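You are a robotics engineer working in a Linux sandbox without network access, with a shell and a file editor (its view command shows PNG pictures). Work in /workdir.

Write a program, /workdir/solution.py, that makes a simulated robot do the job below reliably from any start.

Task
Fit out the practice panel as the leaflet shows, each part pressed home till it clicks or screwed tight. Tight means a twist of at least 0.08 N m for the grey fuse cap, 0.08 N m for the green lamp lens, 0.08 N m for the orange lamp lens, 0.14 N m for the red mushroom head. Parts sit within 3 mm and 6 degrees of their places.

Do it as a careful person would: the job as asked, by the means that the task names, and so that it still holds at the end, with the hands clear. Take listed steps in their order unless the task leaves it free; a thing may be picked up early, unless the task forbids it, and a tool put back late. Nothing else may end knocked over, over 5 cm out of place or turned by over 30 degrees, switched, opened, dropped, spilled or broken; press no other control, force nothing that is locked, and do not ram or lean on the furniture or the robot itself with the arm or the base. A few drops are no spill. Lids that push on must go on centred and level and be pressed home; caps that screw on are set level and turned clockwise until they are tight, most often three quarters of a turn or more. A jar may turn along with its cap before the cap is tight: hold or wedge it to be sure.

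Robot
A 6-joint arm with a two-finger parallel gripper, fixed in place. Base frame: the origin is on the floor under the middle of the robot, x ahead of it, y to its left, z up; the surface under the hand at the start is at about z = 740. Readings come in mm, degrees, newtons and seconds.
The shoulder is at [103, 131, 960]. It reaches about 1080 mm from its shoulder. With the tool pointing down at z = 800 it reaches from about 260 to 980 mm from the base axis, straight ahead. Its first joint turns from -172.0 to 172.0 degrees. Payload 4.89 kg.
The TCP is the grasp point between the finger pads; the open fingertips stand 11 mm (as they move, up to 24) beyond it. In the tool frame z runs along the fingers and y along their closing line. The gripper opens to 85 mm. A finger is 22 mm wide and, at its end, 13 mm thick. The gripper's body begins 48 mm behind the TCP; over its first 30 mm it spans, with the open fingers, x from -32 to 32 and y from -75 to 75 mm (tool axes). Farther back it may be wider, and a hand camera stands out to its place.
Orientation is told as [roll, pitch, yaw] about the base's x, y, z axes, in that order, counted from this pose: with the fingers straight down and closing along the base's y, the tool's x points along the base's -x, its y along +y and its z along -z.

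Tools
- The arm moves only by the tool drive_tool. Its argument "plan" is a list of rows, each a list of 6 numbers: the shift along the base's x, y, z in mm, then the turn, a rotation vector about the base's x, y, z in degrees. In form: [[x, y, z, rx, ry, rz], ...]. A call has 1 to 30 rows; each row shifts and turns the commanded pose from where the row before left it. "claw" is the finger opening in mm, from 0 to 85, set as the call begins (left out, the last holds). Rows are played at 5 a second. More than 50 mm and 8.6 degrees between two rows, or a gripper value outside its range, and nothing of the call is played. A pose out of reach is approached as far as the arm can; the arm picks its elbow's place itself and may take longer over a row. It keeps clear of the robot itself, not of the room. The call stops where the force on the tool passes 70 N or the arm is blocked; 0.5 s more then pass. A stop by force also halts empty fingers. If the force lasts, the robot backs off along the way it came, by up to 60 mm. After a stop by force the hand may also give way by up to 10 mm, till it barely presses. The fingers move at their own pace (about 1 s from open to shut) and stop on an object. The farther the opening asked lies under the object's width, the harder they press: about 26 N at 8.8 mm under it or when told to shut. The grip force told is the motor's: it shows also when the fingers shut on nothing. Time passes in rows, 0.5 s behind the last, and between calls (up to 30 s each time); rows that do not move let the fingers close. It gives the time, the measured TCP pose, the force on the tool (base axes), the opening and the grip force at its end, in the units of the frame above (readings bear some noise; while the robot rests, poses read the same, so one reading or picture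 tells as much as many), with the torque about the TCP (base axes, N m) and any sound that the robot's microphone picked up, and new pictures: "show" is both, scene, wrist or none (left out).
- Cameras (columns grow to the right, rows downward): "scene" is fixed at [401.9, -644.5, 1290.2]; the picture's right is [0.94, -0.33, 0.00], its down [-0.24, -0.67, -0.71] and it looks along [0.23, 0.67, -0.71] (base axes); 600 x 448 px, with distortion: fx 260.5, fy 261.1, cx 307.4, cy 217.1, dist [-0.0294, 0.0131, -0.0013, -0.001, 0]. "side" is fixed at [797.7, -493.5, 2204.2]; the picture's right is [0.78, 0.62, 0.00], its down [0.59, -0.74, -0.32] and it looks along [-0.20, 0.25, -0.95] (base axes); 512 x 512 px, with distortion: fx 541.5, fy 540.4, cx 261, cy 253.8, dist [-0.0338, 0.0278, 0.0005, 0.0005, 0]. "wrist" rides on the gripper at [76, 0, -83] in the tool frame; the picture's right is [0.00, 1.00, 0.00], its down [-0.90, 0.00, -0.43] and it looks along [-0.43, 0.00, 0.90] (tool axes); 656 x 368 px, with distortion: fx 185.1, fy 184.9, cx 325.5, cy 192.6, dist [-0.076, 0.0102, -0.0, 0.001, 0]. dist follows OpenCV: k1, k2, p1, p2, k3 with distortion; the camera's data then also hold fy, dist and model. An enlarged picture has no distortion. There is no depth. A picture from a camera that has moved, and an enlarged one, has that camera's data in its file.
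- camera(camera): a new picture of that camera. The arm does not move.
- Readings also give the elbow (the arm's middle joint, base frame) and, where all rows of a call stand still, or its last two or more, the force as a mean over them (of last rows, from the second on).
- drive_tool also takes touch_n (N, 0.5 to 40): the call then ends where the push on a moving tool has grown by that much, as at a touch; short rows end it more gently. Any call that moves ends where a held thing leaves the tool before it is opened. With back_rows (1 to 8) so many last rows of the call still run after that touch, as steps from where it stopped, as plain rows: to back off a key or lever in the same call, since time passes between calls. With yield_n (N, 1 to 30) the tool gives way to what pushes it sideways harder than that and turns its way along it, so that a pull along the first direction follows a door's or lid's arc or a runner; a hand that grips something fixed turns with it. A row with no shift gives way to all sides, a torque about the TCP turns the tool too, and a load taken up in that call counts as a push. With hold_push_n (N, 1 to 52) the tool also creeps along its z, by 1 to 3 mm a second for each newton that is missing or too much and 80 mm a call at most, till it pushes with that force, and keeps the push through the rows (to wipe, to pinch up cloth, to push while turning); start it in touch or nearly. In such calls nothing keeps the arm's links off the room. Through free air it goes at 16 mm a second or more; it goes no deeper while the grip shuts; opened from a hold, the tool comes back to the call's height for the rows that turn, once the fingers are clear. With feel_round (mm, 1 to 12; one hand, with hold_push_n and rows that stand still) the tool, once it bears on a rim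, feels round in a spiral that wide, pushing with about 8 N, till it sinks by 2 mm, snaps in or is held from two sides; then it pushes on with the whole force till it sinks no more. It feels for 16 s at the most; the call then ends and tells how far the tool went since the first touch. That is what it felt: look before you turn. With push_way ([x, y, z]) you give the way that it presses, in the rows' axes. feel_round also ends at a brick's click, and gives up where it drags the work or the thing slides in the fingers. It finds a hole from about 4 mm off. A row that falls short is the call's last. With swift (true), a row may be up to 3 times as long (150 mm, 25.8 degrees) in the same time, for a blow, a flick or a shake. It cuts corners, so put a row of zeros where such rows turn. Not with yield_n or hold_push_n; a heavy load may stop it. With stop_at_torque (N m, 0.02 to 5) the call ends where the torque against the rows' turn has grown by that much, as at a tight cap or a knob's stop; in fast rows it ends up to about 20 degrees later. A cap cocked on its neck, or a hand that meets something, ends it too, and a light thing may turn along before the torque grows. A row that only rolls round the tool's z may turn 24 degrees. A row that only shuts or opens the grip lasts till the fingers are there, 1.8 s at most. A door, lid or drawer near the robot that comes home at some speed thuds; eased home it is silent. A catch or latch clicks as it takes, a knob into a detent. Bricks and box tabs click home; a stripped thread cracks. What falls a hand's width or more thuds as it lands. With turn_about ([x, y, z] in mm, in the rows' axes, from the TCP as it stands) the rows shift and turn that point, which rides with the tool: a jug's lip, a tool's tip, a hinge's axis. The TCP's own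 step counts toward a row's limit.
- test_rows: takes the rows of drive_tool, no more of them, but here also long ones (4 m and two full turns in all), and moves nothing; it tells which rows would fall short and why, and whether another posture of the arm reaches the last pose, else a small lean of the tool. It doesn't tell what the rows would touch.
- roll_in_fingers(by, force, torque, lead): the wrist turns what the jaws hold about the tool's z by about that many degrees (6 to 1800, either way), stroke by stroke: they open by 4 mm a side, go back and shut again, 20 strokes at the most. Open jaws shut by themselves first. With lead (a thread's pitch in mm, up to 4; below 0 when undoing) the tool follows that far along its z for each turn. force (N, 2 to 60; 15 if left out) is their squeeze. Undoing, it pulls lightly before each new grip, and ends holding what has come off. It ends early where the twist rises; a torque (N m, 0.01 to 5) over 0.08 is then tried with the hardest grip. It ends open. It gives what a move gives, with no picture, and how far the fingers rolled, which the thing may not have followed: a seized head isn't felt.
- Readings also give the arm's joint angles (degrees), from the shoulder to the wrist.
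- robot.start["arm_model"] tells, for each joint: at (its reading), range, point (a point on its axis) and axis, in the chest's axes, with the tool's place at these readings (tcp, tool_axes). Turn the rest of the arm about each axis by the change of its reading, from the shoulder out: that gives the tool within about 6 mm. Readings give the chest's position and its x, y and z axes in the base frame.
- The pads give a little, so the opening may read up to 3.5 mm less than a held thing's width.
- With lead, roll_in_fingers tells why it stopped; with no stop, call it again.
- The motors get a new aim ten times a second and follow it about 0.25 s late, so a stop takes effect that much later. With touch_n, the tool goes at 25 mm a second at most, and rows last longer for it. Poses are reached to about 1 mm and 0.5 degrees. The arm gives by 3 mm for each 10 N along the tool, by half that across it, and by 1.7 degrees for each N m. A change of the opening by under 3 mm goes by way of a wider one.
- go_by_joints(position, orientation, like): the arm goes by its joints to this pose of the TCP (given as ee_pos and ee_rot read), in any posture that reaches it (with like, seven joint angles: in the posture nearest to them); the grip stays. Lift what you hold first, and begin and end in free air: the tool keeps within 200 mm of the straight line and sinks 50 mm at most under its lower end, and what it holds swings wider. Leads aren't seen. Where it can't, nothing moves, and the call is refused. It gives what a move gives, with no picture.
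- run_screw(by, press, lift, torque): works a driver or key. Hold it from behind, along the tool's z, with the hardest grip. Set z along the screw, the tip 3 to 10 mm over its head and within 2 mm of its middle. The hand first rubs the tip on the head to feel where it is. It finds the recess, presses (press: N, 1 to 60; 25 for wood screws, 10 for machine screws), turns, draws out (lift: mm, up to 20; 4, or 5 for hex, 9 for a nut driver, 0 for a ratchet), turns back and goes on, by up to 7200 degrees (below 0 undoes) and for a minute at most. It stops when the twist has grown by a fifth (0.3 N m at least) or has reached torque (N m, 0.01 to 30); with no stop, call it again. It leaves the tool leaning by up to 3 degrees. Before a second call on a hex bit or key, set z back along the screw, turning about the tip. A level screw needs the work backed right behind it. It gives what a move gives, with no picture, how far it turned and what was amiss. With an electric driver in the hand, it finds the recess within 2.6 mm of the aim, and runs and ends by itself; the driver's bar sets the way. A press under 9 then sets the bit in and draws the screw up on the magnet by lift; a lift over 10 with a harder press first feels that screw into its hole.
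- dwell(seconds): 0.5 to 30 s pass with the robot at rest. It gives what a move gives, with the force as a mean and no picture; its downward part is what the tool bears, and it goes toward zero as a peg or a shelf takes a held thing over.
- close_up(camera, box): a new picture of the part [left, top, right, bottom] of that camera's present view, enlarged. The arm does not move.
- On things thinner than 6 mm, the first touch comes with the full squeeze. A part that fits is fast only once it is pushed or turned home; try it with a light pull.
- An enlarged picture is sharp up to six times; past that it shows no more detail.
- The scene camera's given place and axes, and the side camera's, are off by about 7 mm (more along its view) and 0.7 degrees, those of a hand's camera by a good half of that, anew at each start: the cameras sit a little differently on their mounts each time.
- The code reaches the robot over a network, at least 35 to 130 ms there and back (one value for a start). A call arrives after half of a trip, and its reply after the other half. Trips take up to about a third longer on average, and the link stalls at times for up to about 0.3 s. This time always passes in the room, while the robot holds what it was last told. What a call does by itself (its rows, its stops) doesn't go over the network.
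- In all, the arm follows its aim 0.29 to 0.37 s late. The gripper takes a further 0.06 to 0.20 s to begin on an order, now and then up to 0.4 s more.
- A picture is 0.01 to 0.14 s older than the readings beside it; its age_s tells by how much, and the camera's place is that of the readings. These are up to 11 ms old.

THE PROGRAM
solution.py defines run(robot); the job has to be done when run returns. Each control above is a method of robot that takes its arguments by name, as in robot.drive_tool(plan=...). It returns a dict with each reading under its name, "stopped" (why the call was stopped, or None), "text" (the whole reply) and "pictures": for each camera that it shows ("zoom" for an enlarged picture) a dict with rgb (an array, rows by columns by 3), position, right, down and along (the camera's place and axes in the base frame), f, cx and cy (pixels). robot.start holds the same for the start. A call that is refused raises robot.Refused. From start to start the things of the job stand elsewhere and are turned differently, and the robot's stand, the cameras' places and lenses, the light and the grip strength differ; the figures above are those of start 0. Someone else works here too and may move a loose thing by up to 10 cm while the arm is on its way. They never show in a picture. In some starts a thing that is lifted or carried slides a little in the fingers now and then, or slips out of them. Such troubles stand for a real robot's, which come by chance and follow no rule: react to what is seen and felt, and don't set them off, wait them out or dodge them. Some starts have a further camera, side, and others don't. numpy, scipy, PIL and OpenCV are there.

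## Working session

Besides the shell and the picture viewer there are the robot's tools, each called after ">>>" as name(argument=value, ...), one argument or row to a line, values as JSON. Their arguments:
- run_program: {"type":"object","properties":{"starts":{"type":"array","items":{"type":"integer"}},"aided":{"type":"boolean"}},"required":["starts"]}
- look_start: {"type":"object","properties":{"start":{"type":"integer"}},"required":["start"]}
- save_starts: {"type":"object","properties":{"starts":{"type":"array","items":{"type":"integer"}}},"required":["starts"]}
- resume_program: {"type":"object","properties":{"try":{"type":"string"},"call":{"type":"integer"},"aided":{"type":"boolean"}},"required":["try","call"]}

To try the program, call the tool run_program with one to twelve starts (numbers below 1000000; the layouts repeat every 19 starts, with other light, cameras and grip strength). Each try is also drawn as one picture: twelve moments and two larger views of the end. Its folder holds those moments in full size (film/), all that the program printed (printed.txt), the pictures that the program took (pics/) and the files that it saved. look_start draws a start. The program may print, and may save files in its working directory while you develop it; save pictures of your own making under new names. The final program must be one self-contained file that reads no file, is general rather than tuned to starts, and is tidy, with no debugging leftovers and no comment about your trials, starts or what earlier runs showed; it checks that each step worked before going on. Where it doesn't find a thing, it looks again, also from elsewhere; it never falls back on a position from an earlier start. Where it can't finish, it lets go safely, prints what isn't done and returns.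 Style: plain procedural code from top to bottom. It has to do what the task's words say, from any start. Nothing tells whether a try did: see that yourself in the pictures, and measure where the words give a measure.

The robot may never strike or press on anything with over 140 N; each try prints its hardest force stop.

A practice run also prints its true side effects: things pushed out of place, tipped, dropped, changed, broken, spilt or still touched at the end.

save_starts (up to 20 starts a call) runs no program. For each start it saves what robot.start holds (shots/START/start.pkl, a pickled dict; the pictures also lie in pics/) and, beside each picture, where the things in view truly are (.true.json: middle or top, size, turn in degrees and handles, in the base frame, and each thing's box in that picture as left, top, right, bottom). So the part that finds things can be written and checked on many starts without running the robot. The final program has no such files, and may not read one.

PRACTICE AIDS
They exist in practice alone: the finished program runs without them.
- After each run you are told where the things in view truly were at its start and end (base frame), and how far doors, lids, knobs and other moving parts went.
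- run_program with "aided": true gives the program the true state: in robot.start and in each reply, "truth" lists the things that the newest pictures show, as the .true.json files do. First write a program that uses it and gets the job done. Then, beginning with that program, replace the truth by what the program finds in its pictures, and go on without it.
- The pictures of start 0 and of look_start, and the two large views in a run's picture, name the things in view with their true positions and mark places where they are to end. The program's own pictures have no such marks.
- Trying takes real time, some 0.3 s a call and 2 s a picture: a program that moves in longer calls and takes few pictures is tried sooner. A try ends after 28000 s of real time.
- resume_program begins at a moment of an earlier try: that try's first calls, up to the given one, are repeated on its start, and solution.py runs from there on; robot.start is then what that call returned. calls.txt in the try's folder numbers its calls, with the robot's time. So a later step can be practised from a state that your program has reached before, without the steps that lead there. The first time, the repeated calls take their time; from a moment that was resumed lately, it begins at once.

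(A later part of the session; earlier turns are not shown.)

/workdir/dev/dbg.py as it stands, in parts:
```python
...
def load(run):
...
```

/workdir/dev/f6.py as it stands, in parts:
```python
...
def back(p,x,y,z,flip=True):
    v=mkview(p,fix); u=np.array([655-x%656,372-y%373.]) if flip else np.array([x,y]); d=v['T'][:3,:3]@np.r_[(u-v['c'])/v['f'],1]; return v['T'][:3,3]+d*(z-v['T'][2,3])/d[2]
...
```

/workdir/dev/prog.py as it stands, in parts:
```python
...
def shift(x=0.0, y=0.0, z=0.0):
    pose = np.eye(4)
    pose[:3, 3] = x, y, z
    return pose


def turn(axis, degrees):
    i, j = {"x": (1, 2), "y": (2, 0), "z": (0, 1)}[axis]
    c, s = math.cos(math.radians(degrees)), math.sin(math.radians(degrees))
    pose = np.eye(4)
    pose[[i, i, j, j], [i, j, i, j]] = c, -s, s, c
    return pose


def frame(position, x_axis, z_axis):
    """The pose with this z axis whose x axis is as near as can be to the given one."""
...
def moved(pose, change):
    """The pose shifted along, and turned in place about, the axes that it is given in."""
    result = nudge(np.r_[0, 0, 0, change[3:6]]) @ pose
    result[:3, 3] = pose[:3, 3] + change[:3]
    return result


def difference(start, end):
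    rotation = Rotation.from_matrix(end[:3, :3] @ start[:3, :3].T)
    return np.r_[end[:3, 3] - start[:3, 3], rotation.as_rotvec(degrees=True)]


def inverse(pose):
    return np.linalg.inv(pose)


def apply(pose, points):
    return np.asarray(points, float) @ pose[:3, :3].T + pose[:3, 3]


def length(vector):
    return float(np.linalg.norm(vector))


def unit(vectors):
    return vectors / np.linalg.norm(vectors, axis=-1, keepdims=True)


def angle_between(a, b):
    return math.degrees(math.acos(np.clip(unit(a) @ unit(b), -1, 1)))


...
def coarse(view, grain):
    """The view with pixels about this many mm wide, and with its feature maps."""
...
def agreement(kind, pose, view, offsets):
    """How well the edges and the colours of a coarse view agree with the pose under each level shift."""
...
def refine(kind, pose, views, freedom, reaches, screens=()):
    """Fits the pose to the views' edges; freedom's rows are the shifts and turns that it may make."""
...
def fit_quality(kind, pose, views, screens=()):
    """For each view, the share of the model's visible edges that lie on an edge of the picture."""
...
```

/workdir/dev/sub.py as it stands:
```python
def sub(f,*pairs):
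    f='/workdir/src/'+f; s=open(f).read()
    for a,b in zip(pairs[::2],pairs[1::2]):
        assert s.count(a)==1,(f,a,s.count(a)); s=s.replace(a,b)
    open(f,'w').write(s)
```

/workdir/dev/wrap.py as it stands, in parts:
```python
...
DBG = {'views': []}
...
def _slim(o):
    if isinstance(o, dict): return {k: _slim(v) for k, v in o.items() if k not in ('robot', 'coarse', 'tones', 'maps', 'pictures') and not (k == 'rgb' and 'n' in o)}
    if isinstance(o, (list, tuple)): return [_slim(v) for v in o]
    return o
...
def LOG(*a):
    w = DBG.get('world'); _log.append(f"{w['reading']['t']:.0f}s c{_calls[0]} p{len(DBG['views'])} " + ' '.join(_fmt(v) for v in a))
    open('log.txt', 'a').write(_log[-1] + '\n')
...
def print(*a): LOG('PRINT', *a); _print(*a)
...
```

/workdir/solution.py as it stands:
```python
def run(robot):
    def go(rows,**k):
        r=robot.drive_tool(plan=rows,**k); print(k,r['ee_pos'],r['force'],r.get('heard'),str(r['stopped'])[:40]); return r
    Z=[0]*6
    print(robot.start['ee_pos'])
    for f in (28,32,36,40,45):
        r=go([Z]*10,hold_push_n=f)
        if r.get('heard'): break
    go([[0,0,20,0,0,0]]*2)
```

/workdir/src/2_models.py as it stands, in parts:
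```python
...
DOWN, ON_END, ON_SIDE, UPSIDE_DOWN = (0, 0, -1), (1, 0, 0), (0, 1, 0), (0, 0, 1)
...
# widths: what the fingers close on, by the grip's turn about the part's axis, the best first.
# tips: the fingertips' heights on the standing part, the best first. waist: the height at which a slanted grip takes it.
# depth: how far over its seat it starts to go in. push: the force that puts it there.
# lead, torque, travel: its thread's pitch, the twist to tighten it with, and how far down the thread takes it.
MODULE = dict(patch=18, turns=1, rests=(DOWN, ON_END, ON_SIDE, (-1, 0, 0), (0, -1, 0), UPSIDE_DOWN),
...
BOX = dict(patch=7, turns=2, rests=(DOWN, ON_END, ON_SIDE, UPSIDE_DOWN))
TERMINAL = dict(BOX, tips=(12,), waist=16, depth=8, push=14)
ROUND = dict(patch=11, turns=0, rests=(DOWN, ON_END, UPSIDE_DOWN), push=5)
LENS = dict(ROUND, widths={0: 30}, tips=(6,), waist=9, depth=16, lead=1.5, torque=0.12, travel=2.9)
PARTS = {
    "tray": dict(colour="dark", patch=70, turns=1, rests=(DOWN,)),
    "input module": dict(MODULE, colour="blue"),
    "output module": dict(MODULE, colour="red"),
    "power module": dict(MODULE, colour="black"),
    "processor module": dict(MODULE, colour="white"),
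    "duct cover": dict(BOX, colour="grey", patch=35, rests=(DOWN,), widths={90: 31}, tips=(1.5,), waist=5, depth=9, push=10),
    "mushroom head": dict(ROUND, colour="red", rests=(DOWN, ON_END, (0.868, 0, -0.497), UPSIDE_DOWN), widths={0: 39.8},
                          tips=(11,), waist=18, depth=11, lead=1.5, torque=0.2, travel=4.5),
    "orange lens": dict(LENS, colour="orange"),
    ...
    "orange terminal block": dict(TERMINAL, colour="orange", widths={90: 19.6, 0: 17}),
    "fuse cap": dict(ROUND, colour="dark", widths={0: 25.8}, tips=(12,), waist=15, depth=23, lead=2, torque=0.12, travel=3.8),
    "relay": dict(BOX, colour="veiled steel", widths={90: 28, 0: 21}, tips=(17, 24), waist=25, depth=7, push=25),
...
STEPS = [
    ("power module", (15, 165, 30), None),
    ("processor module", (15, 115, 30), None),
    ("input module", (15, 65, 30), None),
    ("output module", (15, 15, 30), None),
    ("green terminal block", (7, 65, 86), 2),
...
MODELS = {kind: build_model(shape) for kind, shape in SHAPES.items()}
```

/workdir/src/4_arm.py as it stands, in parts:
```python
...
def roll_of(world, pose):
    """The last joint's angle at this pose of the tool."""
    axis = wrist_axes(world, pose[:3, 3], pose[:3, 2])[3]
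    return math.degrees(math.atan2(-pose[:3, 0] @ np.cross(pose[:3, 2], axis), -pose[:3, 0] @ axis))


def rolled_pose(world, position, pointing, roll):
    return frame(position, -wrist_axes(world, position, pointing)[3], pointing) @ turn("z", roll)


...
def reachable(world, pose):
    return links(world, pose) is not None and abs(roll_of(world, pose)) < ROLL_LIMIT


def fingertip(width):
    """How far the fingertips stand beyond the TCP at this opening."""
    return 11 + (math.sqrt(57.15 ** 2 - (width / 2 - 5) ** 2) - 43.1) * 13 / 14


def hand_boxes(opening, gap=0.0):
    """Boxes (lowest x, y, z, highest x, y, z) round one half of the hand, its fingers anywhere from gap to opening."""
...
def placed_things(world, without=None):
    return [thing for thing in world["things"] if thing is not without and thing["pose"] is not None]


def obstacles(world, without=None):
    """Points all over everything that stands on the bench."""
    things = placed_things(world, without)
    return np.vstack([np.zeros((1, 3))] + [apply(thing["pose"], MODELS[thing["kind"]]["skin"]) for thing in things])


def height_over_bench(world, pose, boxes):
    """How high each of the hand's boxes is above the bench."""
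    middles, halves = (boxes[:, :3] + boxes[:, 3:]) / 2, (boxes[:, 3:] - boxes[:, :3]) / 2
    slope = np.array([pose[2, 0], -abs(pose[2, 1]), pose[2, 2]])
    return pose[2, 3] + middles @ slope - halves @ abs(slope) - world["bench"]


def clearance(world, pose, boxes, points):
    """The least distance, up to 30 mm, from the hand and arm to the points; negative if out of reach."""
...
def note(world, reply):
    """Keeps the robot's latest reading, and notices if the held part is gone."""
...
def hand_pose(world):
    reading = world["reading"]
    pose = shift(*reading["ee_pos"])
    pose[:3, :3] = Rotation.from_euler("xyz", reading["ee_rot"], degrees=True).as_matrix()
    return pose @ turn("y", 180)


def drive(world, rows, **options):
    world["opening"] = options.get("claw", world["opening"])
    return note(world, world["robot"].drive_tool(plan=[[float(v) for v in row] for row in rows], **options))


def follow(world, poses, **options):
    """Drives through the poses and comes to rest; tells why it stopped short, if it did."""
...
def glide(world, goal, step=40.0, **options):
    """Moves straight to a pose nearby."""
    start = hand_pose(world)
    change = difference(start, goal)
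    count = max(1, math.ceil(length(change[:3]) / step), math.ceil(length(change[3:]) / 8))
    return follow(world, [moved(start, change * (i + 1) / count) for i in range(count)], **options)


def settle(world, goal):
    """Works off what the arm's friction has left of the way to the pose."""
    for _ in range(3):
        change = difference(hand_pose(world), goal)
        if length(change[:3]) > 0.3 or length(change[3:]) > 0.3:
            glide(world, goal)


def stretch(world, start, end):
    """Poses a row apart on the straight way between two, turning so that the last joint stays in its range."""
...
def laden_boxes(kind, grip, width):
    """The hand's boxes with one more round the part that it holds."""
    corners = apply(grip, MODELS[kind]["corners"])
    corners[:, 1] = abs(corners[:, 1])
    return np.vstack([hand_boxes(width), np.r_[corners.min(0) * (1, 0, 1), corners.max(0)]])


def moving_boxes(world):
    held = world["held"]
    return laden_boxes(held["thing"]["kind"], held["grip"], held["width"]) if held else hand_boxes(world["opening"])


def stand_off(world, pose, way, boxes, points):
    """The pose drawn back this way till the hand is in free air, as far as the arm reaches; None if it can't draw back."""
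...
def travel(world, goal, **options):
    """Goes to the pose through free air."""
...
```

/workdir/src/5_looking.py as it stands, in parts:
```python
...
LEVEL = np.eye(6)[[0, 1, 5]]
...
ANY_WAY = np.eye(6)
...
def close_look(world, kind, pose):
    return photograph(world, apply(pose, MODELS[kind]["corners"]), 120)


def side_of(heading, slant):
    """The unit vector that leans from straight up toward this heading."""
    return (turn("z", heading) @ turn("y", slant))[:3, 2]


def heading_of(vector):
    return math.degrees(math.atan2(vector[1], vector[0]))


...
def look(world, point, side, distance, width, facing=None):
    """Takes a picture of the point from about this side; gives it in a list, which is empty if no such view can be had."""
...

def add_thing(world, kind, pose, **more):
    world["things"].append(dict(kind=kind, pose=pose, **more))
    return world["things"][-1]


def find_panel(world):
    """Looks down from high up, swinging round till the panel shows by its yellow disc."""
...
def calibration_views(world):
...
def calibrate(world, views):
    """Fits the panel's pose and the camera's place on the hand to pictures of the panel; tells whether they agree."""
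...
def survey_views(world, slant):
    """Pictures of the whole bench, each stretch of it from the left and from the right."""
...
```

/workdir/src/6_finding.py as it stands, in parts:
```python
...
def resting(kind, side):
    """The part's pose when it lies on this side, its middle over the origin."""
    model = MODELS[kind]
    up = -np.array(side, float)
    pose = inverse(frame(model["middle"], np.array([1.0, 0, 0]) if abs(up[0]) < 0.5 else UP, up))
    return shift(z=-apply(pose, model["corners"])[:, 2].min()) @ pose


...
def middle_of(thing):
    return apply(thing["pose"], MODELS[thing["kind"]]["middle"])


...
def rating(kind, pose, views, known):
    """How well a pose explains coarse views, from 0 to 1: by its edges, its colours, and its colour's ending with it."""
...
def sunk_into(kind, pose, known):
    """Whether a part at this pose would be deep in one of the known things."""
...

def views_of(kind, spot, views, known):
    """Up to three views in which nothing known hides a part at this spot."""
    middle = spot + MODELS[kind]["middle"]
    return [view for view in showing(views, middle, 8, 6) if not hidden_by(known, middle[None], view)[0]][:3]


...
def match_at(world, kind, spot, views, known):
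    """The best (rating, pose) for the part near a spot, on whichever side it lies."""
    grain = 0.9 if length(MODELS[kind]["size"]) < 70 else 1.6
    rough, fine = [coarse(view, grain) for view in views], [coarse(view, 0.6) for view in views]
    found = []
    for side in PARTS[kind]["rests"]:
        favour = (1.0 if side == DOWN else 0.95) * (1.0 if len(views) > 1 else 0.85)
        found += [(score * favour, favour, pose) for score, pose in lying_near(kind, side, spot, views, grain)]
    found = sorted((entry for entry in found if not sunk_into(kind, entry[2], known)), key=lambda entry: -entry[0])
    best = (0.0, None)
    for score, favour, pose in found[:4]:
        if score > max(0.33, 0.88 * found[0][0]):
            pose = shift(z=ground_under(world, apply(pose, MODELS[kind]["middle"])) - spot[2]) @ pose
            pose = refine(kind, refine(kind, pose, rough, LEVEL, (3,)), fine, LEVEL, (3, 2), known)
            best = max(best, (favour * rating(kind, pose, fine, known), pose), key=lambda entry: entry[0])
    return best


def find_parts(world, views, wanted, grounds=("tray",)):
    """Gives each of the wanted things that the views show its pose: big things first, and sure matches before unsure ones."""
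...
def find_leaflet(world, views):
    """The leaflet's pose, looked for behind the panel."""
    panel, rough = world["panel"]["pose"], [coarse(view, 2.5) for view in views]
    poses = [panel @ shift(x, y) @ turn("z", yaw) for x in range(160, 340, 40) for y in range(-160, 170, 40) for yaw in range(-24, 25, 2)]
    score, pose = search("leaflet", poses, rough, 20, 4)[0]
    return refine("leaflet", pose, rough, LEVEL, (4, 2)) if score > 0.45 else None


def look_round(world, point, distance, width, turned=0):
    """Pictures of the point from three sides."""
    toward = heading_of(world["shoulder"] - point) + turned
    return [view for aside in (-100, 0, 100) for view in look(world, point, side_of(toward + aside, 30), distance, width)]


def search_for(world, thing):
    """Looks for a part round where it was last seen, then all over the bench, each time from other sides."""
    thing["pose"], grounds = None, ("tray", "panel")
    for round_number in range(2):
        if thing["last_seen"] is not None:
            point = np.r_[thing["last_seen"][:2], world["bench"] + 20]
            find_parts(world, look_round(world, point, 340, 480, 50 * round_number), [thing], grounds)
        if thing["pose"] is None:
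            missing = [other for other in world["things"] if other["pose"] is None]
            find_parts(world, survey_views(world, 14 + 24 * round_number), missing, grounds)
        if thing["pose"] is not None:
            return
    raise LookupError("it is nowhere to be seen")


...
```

```bash
cd /workdir; cat > src/7_gripping.py <<'E'
# ---------------------------------------------------------------- choosing a grasp
# A grasp holds the tool's pose in the part's axes ("tool"), the part's pose in the shut hand ("grip"), the width that
# the fingers meet ("span") and close on ("width"), their opening before, and for a part to be put down its "rest".

def spins(kind):
    """The turns about a part's axis at which the fingers can close on it, as (turn, width, rank)."""
    part = PARTS[kind]
    return [(spin + more, width, rank) for rank, (spin, width) in enumerate(part["widths"].items())
            for more in range(0, 360, 180 if part["turns"] else 15)]


def over_ground(world, tool, boxes):
    """Whether the fingers just clear the bench and the rest of the hand does so well."""
    heights = height_over_bench(world, tool, boxes)
    return heights[0] > 0.7 and heights[1:].min() > 5


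def room_to_grip(world, tool, width, points):
    """The best opening to come in with at this pose of the tool, and a mark from 0 to 8 for the room that it leaves."""
    best = (None, 0.0)
    if reachable(world, tool) and reachable(world, shift(*unit(UP - tool[:3, 2]) * 45) @ tool):
        for play in (6.0, 3.5):
            boxes = hand_boxes(width + 2 * play, width)
            room = min(clearance(world, tool, boxes, points), play + 2)
            if room > max(best[1], 1.5) and over_ground(world, tool, boxes):
                best = (width + 2 * play, room)
    return best


def best_seat(world, kind, seat, tool, width, points):
    """Of the turns of the seat that are all the same for this part, the one that leaves the hand most room, as (room, pose)."""
    boxes = hand_boxes(width + 8, width)
    poses = [seat @ turn("z", yaw) for yaw in range(0, 360, 360 // (PARTS[kind]["turns"] or 24))]
    options = [(min(clearance(world, pose @ tool, boxes, points), 6) - abs(roll_of(world, pose @ tool)) / 1000, pose)
               for pose in poses if reachable(world, pose @ tool)]
    return max(options, key=lambda option: option[0], default=(-100, None))


def upright(pose):
    return angle_between(pose[:3, 2], UP) < 20


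def plan_direct(world, thing, seat):
    """The best grasp along the part's axis with which it can also be fitted; None if there is none."""
    kind, points, options = thing["kind"], obstacles(world, thing), []
    for (spin, width, rank), (place, tips) in itertools.product(spins(kind), enumerate(PARTS[kind]["tips"])):
        tool = turn("z", spin) @ shift(z=tips + fingertip(width)) @ turn("y", 180)
        opening, room = room_to_grip(world, thing["pose"] @ tool, width, points)
        if opening and upright(thing["pose"]):
            cost = 3 * rank + 2 * place - room + abs(roll_of(world, thing["pose"] @ tool)) / 200
            options.append((cost, {"tool": tool, "grip": inverse(tool), "span": width, "width": width, "opening": opening}))
    for _, grasp in sorted(options, key=lambda option: option[0]):
        if best_seat(world, kind, seat, grasp["tool"], grasp["width"], points)[0] > 0.5:
            return grasp
    return None


def free_spots(world, thing):
    """Places in easy reach where nothing stands, the roomy and near ones first."""
    points = obstacles(world, thing)[::3, :2]
    spots = []
    for x, y in itertools.product(range(-200, 1000, 25), range(-800, 1000, 25)):
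        spot = np.array([x, y, world["bench"]])
        if 380 < length((spot - world["shoulder"])[:2]) < 830 and (world["area"] @ (x, y, 1)).max() < -10:
            room = np.linalg.norm(points - spot[:2], axis=1).min()
            if room > 35:
                spots.append((length(spot - world["panel"]["pose"][:3, 3]) / 25 - min(room, 100), spot))
    return [spot for _, spot in sorted(spots, key=lambda entry: entry[0])]


def plan_set_down(world, thing, rest, grip, width):
    """A pose on a free spot where the part, so gripped, can be put down on this rest; None if there is none."""
    points, boxes, tool = obstacles(world, thing), laden_boxes(thing["kind"], grip, width + 12), inverse(grip)
    for wanted, spot in itertools.product((20, 6), free_spots(world, thing)[:60:3]):
        options = []
        for yaw in range(0, 360, 20):
            pose = shift(*spot) @ turn("z", yaw) @ rest
            hand = pose @ tool
            ends = apply(pose, MODELS[thing["kind"]]["corners"])
            if reachable(world, hand) and (np.c_[ends[:, :2], np.ones(len(ends))] @ world["area"].T).max() < 20:
                outward = (hand[:3, 2] - pose[:3, 2]) @ unit((spot - world["shoulder"]) * (1, 1, 0))
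                options.append((abs(roll_of(world, hand)) / 180 - outward, pose))
        for _, pose in sorted(options, key=lambda option: option[0]):
            if clearance(world, pose @ tool, boxes, points) > wanted:
                return pose
    return None


def slanted_tools(world, kind, base, width, poses):
    """The tool's poses near this one on a part that clear the ground at each of its poses, as (hold, pose), the firmest first."""
    bites = itertools.product((12, 9, 6, 4, 2.5), (0, 3, -3, 6, -6, 8.5, -8.5))
    tools = [(min(bite, 11 - abs(aside)), base @ shift(aside, 0, bite - fingertip(width))) for bite, aside in bites]
    boxes = hand_boxes(width + 12, width)
    return [(hold, tool) for hold, tool in sorted(tools, key=lambda entry: -entry[0])
            if all(over_ground(world, pose @ tool, boxes) for pose in poses)]


def shift_grasps(world, thing, side, skew):
    """The grasps, as (cost, grasp), that take the part askew by so many degrees and can put it down on this side."""
    kind, pose, points, options = thing["kind"], thing["pose"], obstacles(world, thing), []
    part, middle = PARTS[kind], middle_of(thing)
    askew = inverse(pose) @ shift(*middle) @ turn("z", skew) @ shift(*-middle) @ pose
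    for (spin, width, rank), lean, along in itertools.product(spins(kind), range(-180, 180, 10), part.get("along", (0,))):
        rest = resting(kind, apply(turn("z", spin), side))
        base = shift(0, along, part["waist"]) @ turn("z", spin) @ turn("y", 180 + lean)
        slants = [angle_between((lie @ base)[:3, 2], -UP) for lie in (pose, rest)]
        if max(slants) < 68 and not (skew and np.ptp(slants) > 10):
            span = np.ptp(apply(inverse(askew @ base), MODELS[kind]["corners"])[:, 1]) if skew else width
            for hold, tool in slanted_tools(world, kind, base, width, [pose, shift(z=world["bench"]) @ rest])[::2]:
                opening, room = room_to_grip(world, pose @ askew @ tool, span, points)
                if opening:
                    grasp = {"tool": askew @ tool, "grip": inverse(tool), "span": span, "width": width, "opening": opening, "rest": rest}
                    options.append((max(slants) / 8 + abs(along) / 25 + rank - room - hold, grasp))
                    break
    return options


def plan_shift(world, thing):
    """A grasp with which a part can be stood on a free spot, or else laid there ready for that; None if there is none."""
    sides = (DOWN,) if upright(thing["pose"]) else (DOWN, ON_END)
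    skews = (0,) if "along" in PARTS[thing["kind"]] else (0, 14, -14, 26, -26)
    for skew, side in itertools.product(skews, sides):
        for _, grasp in sorted(shift_grasps(world, thing, side, skew), key=lambda option: option[0])[:6]:
            if plan_set_down(world, thing, grasp["rest"], grasp["grip"], grasp["width"]) is not None:
                return grasp
    return None


def squared(thing):
    """A round part's pose spun so that its y is level, and any part's tilt dropped if it is within the error of measuring."""
    pose = thing["pose"]
    if not PARTS[thing["kind"]]["turns"]:
        pose = frame(pose[:3, 3], np.array([1.0, 0, 0]) if abs(pose[2, 2]) > 0.99 else -UP, pose[:3, 2])
    if angle_between(pose[:3, 2], UP) < 3:
        pose = shift(*middle_of(thing)) @ frame((0, 0, 0), pose[:3, 0], UP) @ shift(*-MODELS[thing["kind"]]["middle"])
    return pose


# ---------------------------------------------------------------- picking up and putting down

def lose_track(world, thing, why):
    """Forgets where a part was taken to be, and gives up the present try."""
    world["doubted"].append(dict(thing))
    thing.update(last_seen=middle_of(thing), pose=None)
    raise RuntimeError(why)


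def pick_up(world, thing, grasp):
    """Comes over the part, measures it once more, grips it and lifts it."""
    kind, before = thing["kind"], thing["pose"]
    tool = before @ grasp["tool"]
    hover = stand_off(world, tool, -tool[:3, 2], hand_boxes(grasp["opening"]), obstacles(world))
    if hover is None:
        lose_track(world, thing, "the hand can't get over it")
    travel(world, hover, claw=grasp["opening"])
    quality, pose = measure(world, thing, [close_look(world, kind, before)], LEVEL if PARTS[kind]["turns"] or abs(before[2, 2]) < 0.99 else LEVEL[:2])
    LOG('hover', quality, difference(before, pose))
    if quality < 0.5:
        lose_track(world, thing, "it isn't where it was seen")
    thing["pose"], tool = pose, pose @ grasp["tool"]
    glide(world, tool @ shift(z=-length((hover - tool)[:3, 3])))
    if glide(world, tool, touch_n=6):
        lose_track(world, thing, "the fingers met something on their way down")
    settle(world, tool)
    reading = drive(world, [STILL] * 2, claw=0)
    LOG('gripped', reading["gripper_width"], reading["finger_force"], reading["force"], difference(tool, hand_pose(world)))
    if not grasp["width"] - 4 < reading["gripper_width"] < grasp["span"] + 2.5:
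        drive(world, [STILL] * 2, claw=grasp["opening"])
        lose_track(world, thing, "the fingers didn't close on it as they should")
    grip = centred(kind, inverse(hand_pose(world)) @ pose, grasp["grip"])
    world["held"], thing["pose"] = {"thing": thing, "grip": grip, "width": grasp["width"], "planned": grasp["grip"]}, None
    lifted = stand_off(world, hand_pose(world), unit(UP - tool[:3, 2]), moving_boxes(world), obstacles(world))
    glide(world, shift(z=40) @ hand_pose(world) if lifted is None else lifted, step=25)


def centred(kind, grip, planned):
    """Where a part sits in the hand once the closing fingers have squared and centred it."""
    result = moved(planned, np.array([0, 0, 0, 0, difference(planned, grip)[4], 0]))
    middle = MODELS[kind]["middle"]
    return shift(*(apply(grip, middle) - apply(result, middle)) * (1, 0, 1)) @ result


def best_fit(kind, guesses, view, freedom, screens):
    """The best (quality, pose) that the likeliest of the guesses can be refined to."""
    rough, fine = [coarse(view, 0.6)], [coarse(view, 0.3)]
    guesses = sorted(guesses, key=lambda guess: -agreement(kind, guess, rough[0], np.zeros((1, 2))).prod())
    poses = [refine(kind, refine(kind, guess, rough, freedom, (3,), screens), fine, freedom, (3, 2), screens) for guess in guesses[:3]]
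    return max(((fit_quality(kind, pose, fine, screens)[0], pose) for pose in poses), key=lambda entry: entry[0])


def check_grip(world):
    """Measures how far the held part has slid up or down in the fingers; tells whether it still sits square in them."""
    held, hand, screens = world["held"], hand_pose(world), [world["panel"]]
    kind, pose = held["thing"]["kind"], hand @ held["grip"]
    view = close_look(world, kind, pose)
    DBG['views'][-1]["held"] = kind, pose
    slides = [shift(z=z) @ pose for z in (0, *np.arange(-15, 15.1, 1.5))]
    quality, slid = best_fit(kind, slides, view, ANY_WAY[[2]], screens)
    q0 = fit_quality(kind, pose, [coarse(view, 0.3)], screens)[0]
    if quality > q0 + 0.04:
        held["grip"] = inverse(hand) @ slid
    turns = [hand @ shift(x) @ turn("y", tilt) @ inverse(hand) @ slide for slide in slides[1::2] for x in (-4, 0, 4) for tilt in range(-24, 25, 8)]
    freedom = np.array([np.r_[hand[:3, 0], 0, 0, 0], np.r_[hand[:3, 2], 0, 0, 0], np.r_[0, 0, 0, hand[:3, 1]]])
    free_quality, turned = best_fit(kind, turns, view, freedom, screens)
    LOG('grip', view['n'], q0, quality, (slid - pose)[2, 3], free_quality, difference(inverse(hand) @ pose, inverse(hand) @ turned)[[0, 2, 4]], world["reading"]["gripper_width"])
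    if free_quality < quality + 0.16:
        return True
    held["grip"] = inverse(hand) @ turned
    return False


def withdraw(world):
    hand = hand_pose(world)
    clear = stand_off(world, hand, -hand[:3, 2], hand_boxes(world["opening"]), obstacles(world))
    glide(world, hand @ shift(z=-45) if clear is None else clear)


def release(world, pose, opening):
    """Lets the held part go where it is, at this pose, and draws the hand back."""
    held = world["held"]
    world["held"], held["thing"]["pose"] = None, pose
    drive(world, [STILL] * 2, claw=opening)
    withdraw(world)


def set_down(world, rest):
    """Puts the held part down on a free spot, on this rest."""
    held = world["held"]
    pose = plan_set_down(world, held["thing"], rest, held["grip"], held["width"])
    over = None if pose is None else stand_off(world, pose @ inverse(held["grip"]), UP, moving_boxes(world), obstacles(world))
    if over is None:
        raise RuntimeError("there is no room to put it down")
    travel(world, over)
    check_grip(world)
    tool = pose @ inverse(held["grip"])
    glide(world, shift(z=16) @ tool)
    glide(world, shift(z=-5) @ tool, step=1.5, touch_n=2)
    LOG('down', world['reading']['force'], difference(tool, hand_pose(world)))
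    release(world, shift(*(hand_pose(world) - tool)[:2, 3]) @ pose, world["reading"]["gripper_width"] + 12)


E
cat > src/8_fitting.py <<'E'
# ---------------------------------------------------------------- fitting

def clicked(reply):
    return any(word in str(reply.get("heard")) for word in ("snap", "click"))


def push_in(world, seat):
    """Brings the held part to its seat's mouth and pushes it in, feeling round if it catches; tells whether it clicked."""
    held = world["held"]
    part = PARTS[held["thing"]["kind"]]
    for afresh, feel in ((True, {"yield_n": 2}), (False, {"feel_round": 2.5}), (True, {"feel_round": 4})):
        mouth = shift(z=part["depth"] + 2.5) @ seat @ inverse(held["grip"])
        if afresh and not glide(world, mouth, touch_n=8):
            settle(world, mouth)
        reply = drive(world, [STILL] * (8 + part["depth"] // 2), hold_push_n=part["push"], **feel)
        LOG('push', feel, (hand_pose(world) @ held["grip"] - seat)[2, 3] - part.get("travel", 0), difference(mouth, hand_pose(world))[[0, 1, 3, 4, 5]], reply.get("heard"), reply["force"])
        if clicked(reply):
            return True
        if not check_grip(world):
            break
        if (hand_pose(world) @ held["grip"] - seat)[2, 3] < part.get("travel", 0) + 2:
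            return False
    raise RuntimeError("it won't go into its seat")


def press_home(world, thing):
    """Presses on the part's top with the shut fingers, harder each time; tells whether it clicked or is as low as its seat."""
    top = MODELS[thing["kind"]]["size"][2] + fingertip(10)
    drive(world, [STILL] * 2, claw=0)
    for force, along in itertools.product((36, 48), PARTS[thing["kind"]].get("along", (0,))):
        tool = frame(apply(thing["pose"], (0, along, top)), hand_pose(world)[:3, 0], -UP)
        glide(world, shift(z=(hand_pose(world) - tool)[2, 3]) @ tool)
        glide(world, shift(z=5) @ tool, touch_n=8)
        reply = drive(world, [STILL] * 14, hold_push_n=force)
        left = (hand_pose(world) - tool)[2, 3]
        LOG('press', force, along, left, reply.get("heard"), reply["force"], reply["stopped"])
        withdraw(world)
        if clicked(reply):
            return True
    return left < 0.4


def stroke_range(world, tool, width, points):
    """The first and last roll of the longest turn, 150 degrees at most, that the open hand can make at this pose."""
    boxes, best, first = hand_boxes(width + 9, width), (0, 0), None
    for roll in range(-150, 151, 10):
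        if clearance(world, rolled_pose(world, tool[:3, 3], -UP, roll), boxes, points) < 2.5:
            first = None
        else:
            first = roll if first is None else max(first, roll - 150)
            best = max(best, (first, roll), key=lambda r: (r[1] - r[0], -abs(r[0] + r[1])))
    return best


def screw_tight(world, seat, rolls):
    """Turns the held cap, which sits on its thread, stroke by stroke; tells whether it came tight at the thread's end."""
    held = world["held"]
    part, place = PARTS[held["thing"]["kind"]], (seat @ inverse(held["planned"]))[:3, 3]
    world["held"], held["thing"]["pose"] = None, seat
    whole, turned, stops = 360 * part["travel"] / part["lead"], 0.0, 0
    if length((held["grip"] - held["planned"])[:3, 3]) > 2:
        drive(world, [STILL] * 2, claw=held["width"] + 8)
    while turned < 2 * whole and stops < 3:
        if world["opening"]:
            start = rolled_pose(world, place + UP * part["travel"] * max(0, 1 - turned / whole), -UP, rolls[0])
            follow(world, stretch(world, hand_pose(world), start))
        reply = note(world, world["robot"].roll_in_fingers(by=rolls[1] - rolls[0], force=15, torque=part["torque"], lead=part["lead"]))
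        world["opening"] = reply["gripper_width"]
        turned += reply["fingers rolled"]
        LOG('roll', turned, reply.get('strokes'), roll_of(world, hand_pose(world)), hand_pose(world)[:3, 3] - place, reply["gripper_width"], reply.get("heard"), reply["stopped"])
        if reply["stopped"]:
            stops += 1
            if "torque asked for" in reply["stopped"] and turned > 0.8 * whole:
                return True
    return False


def sits_right(world, thing, seat):
    """Whether a picture shows the part in its seat."""
    kind, others = thing["kind"], placed_things(world, thing)
    view = close_look(world, kind, seat)
    freedom = np.vstack([ANY_WAY[2], np.r_[view["hand"][:3, 1], 0, 0, 0]])
    quality, pose = best_fit(kind, [seat], view, freedom, others)
    LOG('seated', view['n'], quality, (pose - seat)[:3, 3])
    return quality > 0.4 and length((pose - seat)[:3, 3]) < 3


def fit_held_part(world, seat):
    """Carries the held part to its seat and presses or screws it home."""
    held = world["held"]
    thing, width, points = held["thing"], held["width"], obstacles(world)
    part = PARTS[thing["kind"]]
    seat = best_seat(world, thing["kind"], seat, inverse(held["planned"]), width, points)[1]
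    if "lead" in part:
        rolls = stroke_range(world, seat @ inverse(held["planned"]), width, points)
        seat = frame(seat[:3, 3], (rolled_pose(world, seat[:3, 3], -UP, rolls[0]) @ held["planned"])[:3, 0], UP)
    travel(world, stand_off(world, shift(z=part["depth"] - 15) @ seat @ inverse(held["grip"]), UP, moving_boxes(world), points))
    if not check_grip(world):
        raise RuntimeError("it has turned in the fingers")
    home = push_in(world, seat)
    if "lead" in part:
        home = screw_tight(world, seat, rolls)
        withdraw(world)
    else:
        release(world, seat, width + 8)
        home = home or thing["kind"] != "fuse" and press_home(world, thing)
    seen = sits_right(world, thing, seat)
    if not (home or seen and thing["kind"] == "fuse"):
        lose_track(world, thing, "it isn't home")
    thing["fitted"] = True


E
cat > src/9_run.py <<'E'
# ---------------------------------------------------------------- the job

def get_to_know_the_bench(world):
    """Finds the panel and the leaflet, calibrates the camera, and finds the tray and the parts."""
    world["panel"] = add_thing(world, "panel", find_panel(world))
    panel = world["panel"]["pose"]
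    leaflet = add_thing(world, "leaflet", panel @ shift(200))
    views = look(world, apply(panel, (270, 0, 80)), side_of(heading_of(panel[:3, 0]) + 180, 25), 430, 900, -panel[:3, 0])
    DBG['over'] = _slim(views)
    m0 = world['mount']
    q = calibrate(world, calibration_views(world))
    LOG('cal', q, difference(np.eye(4), world['panel']['pose']), difference(np.eye(4), inverse(m0) @ world['mount']))
    for view in views:
        view["pose"] = view["hand"] @ world["mount"]
    leaflet["pose"] = find_leaflet(world, views)
    LOG('leaflet', difference(np.eye(4), inverse(panel) @ leaflet['pose']))
    wanted = [add_thing(world, kind, None) for kind in ["tray"] + [step[0] for step in STEPS]]
    survey = survey_views(world, 28)
    DBG['survey'] = _slim(survey)
    find_parts(world, survey, wanted)
    LOG('found', [t.get('score') for t in wanted])
    DBG['first'] = [dict(t) for t in world['things']]
    world["area"] = ConvexHull(obstacles(world)[1:, :2]).equations


def bring_to_hand(world, thing):
    """Moves a part that can't be fitted from where it lies to a free spot, or else a neighbour that is in the way."""
    gaps = [(length(middle_of(other) - middle_of(thing)), other) for other in loose_parts(world) if other["pose"] is not None]
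    for gap, other in sorted(gaps, key=lambda entry: entry[0]):
        other["pose"] = squared(other)
        grasp = plan_shift(world, other) if gap < 110 else None
        if grasp:
            LOG('shift', other['kind'], middle_of(other), other['pose'][2, :3], grasp['span'], grasp['width'], grasp['opening'], angle_between((other['pose'] @ grasp['tool'])[:3, 2], -UP))
            pick_up(world, other, grasp)
            set_down(world, grasp["rest"])
            return
    lose_track(world, thing, "the hand can't get hold of it")


def try_step(world, kind, seat):
    """Fits a part of this kind, or gets one nearer to that; tells whether it is fitted."""
    loose = [thing for thing in loose_parts(world) if thing["kind"] == kind]
    for thing in loose:
        if thing["pose"] is None and thing["searches"]:
            search_for(world, thing)
    loose = [thing for thing in loose if thing["pose"] is not None]
    if not loose:
        raise RuntimeError("it is nowhere to be seen")
    thing = min(loose, key=lambda t: length(t["pose"][:3, 3] - seat[:3, 3]))
    thing["pose"] = squared(thing)
    grasp = plan_direct(world, thing, seat)
    if grasp is None:
        bring_to_hand(world, thing)
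        return False
    LOG('grasp', kind, thing['pose'][:3, 3], grasp['width'], grasp['opening'])
    pick_up(world, thing, grasp)
    fit_held_part(world, seat)
    return True


def get_clear(world):
    """After trouble: puts down what the hand holds, on a free spot or else right below, and draws the hand back."""
    held = world["held"]
    if held:
        try:
            pose = hand_pose(world) @ held["grip"]
            glide(world, shift(z=45) @ hand_pose(world))
            set_down(world, resting(held["thing"]["kind"], min(PARTS[held["thing"]["kind"]]["rests"], key=lambda side: pose[2, :3] @ side)))
            return
        except RuntimeError as trouble:
            print(f"{held['thing']['kind']}: {trouble}")
    if world["held"]:
        world["held"], held["thing"]["last_seen"] = None, hand_pose(world)[:3, 3]
        glide(world, shift(z=world["bench"] - hand_pose(world)[2, 3]) @ hand_pose(world), step=4, touch_n=3)
        drive(world, [STILL] * 2, claw=held["width"] + 12)
    withdraw(world)


def do_step(world, kind, seat):
    """Tells whether a part of this kind could be fitted in this seat."""
    for _ in range(10):
        try:
            if try_step(world, kind, seat):
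                return True
        except RuntimeError as trouble:
            print(f"{kind}: {trouble}")
            get_clear(world)
    return False


def run(robot):
    start, lens = robot.start, robot.start["pictures"]["wrist"]
    world = {"robot": robot, "reading": start, "lens": lens, "things": [], "doubted": [], "held": None, "opening": 85.0,
             "bench": 740.0, "shoulder": np.add(start["chest position"], start["arm_model"]["point"][0])}
    world["mount"] = inverse(hand_pose(world)) @ frame(lens["position"], np.array(lens["right"]), np.array(lens["along"]))
    DBG['world'] = world
    get_to_know_the_bench(world)
    done = []
    for kind, place, needs in STEPS:
        done.append((needs is None or done[needs]) and do_step(world, kind, world["panel"]["pose"] @ shift(*place)))
    left = [step[0] for step, ok in zip(STEPS, done) if not ok]
    print("Not done: " + ", ".join(left) if left else "All parts are fitted.")
E
python3 - <<'E'
import sys; sys.path.insert(0,'dev')
from sub import sub
s=open('src/6_finding.py').read()
a=s.index('def search_for')
s=s[:a]+'''def loose_parts(world):
    return [thing for thing in world["things"] if thing["kind"] in PARTS and thing["kind"] != "tray" and not thing["fitted"]]


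def drop_stale(world, views):
    """Forgets the places of the loose parts that the views show to be gone."""
    for thing in loose_parts(world):
        if thing["pose"] is not None:
            others = placed_things(world, thing)
            seen = views_of(thing["kind"], middle_of(thing) - MODELS[thing["kind"]]["middle"], views, others)
            if len(seen) > 1 and measure(world, thing, [coarse(view, 0.6) for view in seen], LEVEL)[0] < 0.3:
                LOG('stale', thing['kind'])
                thing.update(last_seen=middle_of(thing), pose=None)


def search_for(world, thing):
    """Looks for a part round where it was last seen, then all over the bench, each time from other sides."""
    while thing["pose"] is None and thing["searches"]:
        for whole_bench in (False, True):
            if thing["pose"] is None and (whole_bench or thing["last_seen"] is not None):
                if whole_bench:
                    views = survey_views(world, 14 + 24 * (thing["searches"] % 2))
                    thing["searches"] -= 1
                else:
                    views = look_round(world, np.r_[thing["last_seen"][:2], world["bench"] + 20], 340, 480, 50 * (thing["searches"] % 2))
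                drop_stale(world, views)
                M = find_parts(world, views, [other for other in loose_parts(world) if other["pose"] is None], ("tray", "panel"))
                LOG('search', whole_bench, [(m[0], m[1]) for m in M], None if thing['pose'] is None else (middle_of(thing), thing['pose'][2, :3]))


def measure(world, thing, views, freedom):
    """Fits the part's pose to close views, as (how well they agree with it, pose)."""
    kind, pose, others = thing["kind"], thing["pose"], placed_things(world, thing)
    for grain, reaches in ((0.9, (3,)), (0.45, (3,)), (0.22, (3, 2))):
        pose = refine(kind, pose, [coarse(view, grain) for view in views], freedom, reaches, others)
    return rating(kind, pose, [coarse(view, 0.45) for view in views], others), pose


'''
open('src/6_finding.py','w').write(s)
sub('6_finding.py','''def views_of(''','''def refuted(world, kind, pose):
    """Whether a part of this kind was twice taken to lie like this, and didn't."""
    middle = middle_of({"kind": kind, "pose": pose})
    return sum(thing["kind"] == kind and length(middle_of(thing) - middle) < 4 and angle_between(thing["pose"][:3, 2], pose[:3, 2]) < 15
               for thing in world["doubted"]) > 1


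def views_of(''','''    found = sorted((entry for entry in found if not sunk_into(kind, entry[2], known)), key=lambda entry: -entry[0])
''','''    found = [entry for entry in found if not sunk_into(kind, entry[2], known) and not refuted(world, kind, entry[2])]
    found.sort(key=lambda entry: -entry[0])
''')
sub('5_looking.py','''def add_thing(world, kind, pose, **more):
    world["things"].append(dict(kind=kind, pose=pose, **more))''','''def add_thing(world, kind, pose):
    world["things"].append({"kind": kind, "pose": pose, "last_seen": None, "searches": 2, "fitted": False})''')
sub('2_models.py','''widths={90: 31}, tips=(1.5,), waist=5, depth=9, push=10)''','''widths={90: 31}, tips=(1.5, 3), waist=5,
                       along=(0, 75, -75), depth=9, push=10)''','TERMINAL = dict(BOX, tips=(12,)','TERMINAL = dict(BOX, tips=(11, 13)',
'tips=(11,), waist=18','tips=(7, 11), waist=18','tips=(6,), waist=9','tips=(5,), waist=9','tips=(12,), waist=15','tips=(11, 15), waist=15',
'''waist: the height at which a slanted grip takes it.
''','''waist: the height at which a slanted grip takes it.
# along: the places along a long part at which it can be lifted or pressed.
''')
sub('4_arm.py','''    return note(world, world["robot"].drive_tool(plan=[[float(v) for v in row] for row in rows], **options))''','''    try:
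        return note(world, world["robot"].drive_tool(plan=[[float(v) for v in row] for row in rows], **options))
    except world["robot"].Refused as refusal:
        raise RuntimeError(f"the move was refused: {refusal}") from refusal''')
E
cat > dev/t7.py <<'E'
from t5 import *
for r in sys.argv[1:]:
    D=pickle.load(open(f'runs/{r}/dbg.pkl','rb')); w=D['world']; w['things']=D['first']; w['panel']=w['things'][0]; w['opening']=85; w['held']=None
    for kind,place,_ in STEPS:
        t0=time.time(); seat=w['panel']['pose']@shift(*place); th=next(t for t in w['things'] if t['kind']==kind and not t.get('fitted'))
        th['pose']=squared(th); g=plan_direct(w,th,seat); msg=''
        for _ in range(3):
            if g: break
            th['pose']=squared(th); g=plan_shift(w,th)
            if g:
                P=plan_set_down(w,th,g['rest'],g['grip'],g['width']); msg+=f"shift span {g['span']:.1f} slant {angle_between((th['pose']@g['tool'])[:3,2],-UP):.0f}/{angle_between((P@g['tool'])[:3,2],-UP):.0f} to {P[:3,3]}"
                th['pose']=P; g=plan_direct(w,th,seat)
        th['pose']=None
        if g:
            room,s=best_seat(w,kind,seat,g['tool'],g['width'],obstacles(w))
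            if msg or 'lead' in PARTS[kind] or room<3: print(kind,g['width'],g['opening'],round(room,1),stroke_range(w,s@g['tool'],g['width'],obstacles(w)) if 'lead' in PARTS[kind] else '',msg,round(time.time()-t0,1))
        else: print(kind,'NONE',msg)
        th['pose']=seat; th['fitted']=True
E
sh dev/mk.sh; python3 dev/t7.py 014_start9 014_start11
```

```text
1614 solution.py
green terminal block 30 42.0 2.9   0.1
orange terminal block 19.6 31.6 2.9   0.1
relay 28 40.0 5.9  shift span 32.2 slant 50/50 to [800.   300.   740.11] 1.5
duct cover 31 43.0 0.9   0.1
fuse 9.8 21.8 3.3  shift span 9.8 slant 0/0 to [800.   300.   740.11] 31.5
fuse cap 25.8 37.8 5.9 (-80, 70) shift span 25.8 slant 10/10 to [800.   300.   740.16] 3.2
fuse cap 25.8 37.8 5.9 (-80, 70) shift span 25.8 slant 10/10 to [800.   300.   740.16] 3.8
mushroom head 39.8 51.8 6.0 (-80, 70)  0.5
orange lens 30 42.0 4.2 (-80, 70)  0.6
green lens 30 42.0 4.2 (-60, 10)  0.6
green terminal block 30 42.0 2.9   0.1
orange terminal block 19.6 31.6 2.9  shift span 19.6 slant 0/0 to [632.91 359.42 748.7 ]shift span 19.6 slant 50/40 to [625.  350.  740.2] 1.2
relay 28 40.0 5.9  shift span 21.0 slant 20/20 to [625.  350.  740.2] 1.1
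duct cover 31 43.0 0.9   0.0
fuse cap 25.8 37.8 5.9 (-80, 70)  0.6
fuse cap 25.8 37.8 5.9 (-80, 70)  0.7
mushroom head 39.8 51.8 6.0 (-80, 70) shift span 39.8 slant 10/10 to [800.   350.   740.25] 4.0
orange lens 30 42.0 4.2 (-80, 70)  0.7
green lens 30 42.0 4.2 (-60, 20)  0.7
```

```bash
cd /workdir; ls; ls src dev; wc -l src/*.py; cat dev/mk.sh; cat dev/wrap.py
```

```text
dev
pics
runs
shots
solution.py
src
start0
dev:
ba0.py
base.py
dbg.py
dimfit.py
f1.py
f2.py
f3.py
f4.py
f5.py
f6.py
f7.py
fix0.pkl
fix1.pkl
inhand.py
ld.py
mk.sh
mont.py
ortho0.py
prog.py
raw.py
sub.py
t1.py
t10.py
t2.py
t3.py
t4.py
t5.py
t6.py
t7.py
t8.py
t9.py
truths.py
util.py
v.py
vis.py
wrap.py

src:
1_geometry.py
2_models.py
3_vision.py
4_arm.py
5_looking.py
6_finding.py
7_gripping.py
8_fitting.py
9_run.py
   84 src/1_geometry.py
  226 src/2_models.py
  248 src/3_vision.py
  227 src/4_arm.py
  132 src/5_looking.py
  204 src/6_finding.py
  241 src/7_gripping.py
  112 src/8_fitting.py
  102 src/9_run.py
 1576 total
cd /workdir; cat src/[0-9]*.py > solution.py; [ "$1" = final ] || cat dev/wrap.py >> solution.py; python3 -m pyflakes solution.py 2>/dev/null | head; wc -l solution.py


# ======== development wrapper
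import pickle as _pk, time as _time, traceback as _tb
DBG = {'views': []}
_photograph = photograph
def photograph(world, point, width):
    v = _photograph(world, point, width); v['n'] = len(DBG['views']); DBG['views'].append(_slim(v)); return v
def _slim(o):
    if isinstance(o, dict): return {k: _slim(v) for k, v in o.items() if k not in ('robot', 'coarse', 'tones', 'maps', 'pictures') and not (k == 'rgb' and 'n' in o)}
    if isinstance(o, (list, tuple)): return [_slim(v) for v in o]
    return o
def _fmt(a):
    if isinstance(a, (float, np.floating)): return f'{a:.2f}'
    if isinstance(a, (np.ndarray, list, tuple)): return '[' + ' '.join(_fmt(v) for v in a) + ']'
    return str(a)
_log = []
def LOG(*a):
    w = DBG.get('world'); _log.append(f"{w['reading']['t']:.0f}s c{_calls[0]} p{len(DBG['views'])} " + ' '.join(_fmt(v) for v in a))
    open('log.txt', 'a').write(_log[-1] + '\n')
_print = print
def print(*a): LOG('PRINT', *a); _print(*a)
_calls = [0]
class _Count:
    def __init__(s, r): s._r = r; s.start = r.start; s.Refused = r.Refused
    def __getattr__(s, n):
        def f(**k):
            _calls[0] += 1; r = getattr(s._r, n)(**k)
            if r.get('stopped') or r.get('heard'): LOG('  !', n, str(r.get('stopped'))[:110], r.get('heard'), r.get('ee_pos'), r.get('force'), r.get('gripper_width'))
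            return r
        return f
_run = run
def run(robot):
    t = _time.time(), _time.process_time()
    try: _run(_Count(robot))
    except Exception: LOG(_tb.format_exc()); _print(_tb.format_exc()[-400:])
    _pk.dump(_slim(DBG), open('dbg.pkl', 'wb'))
    _print('real', round(_time.time() - t[0]), 'cpu', round(_time.process_time() - t[1]), 'pics', len(DBG['views']))
```

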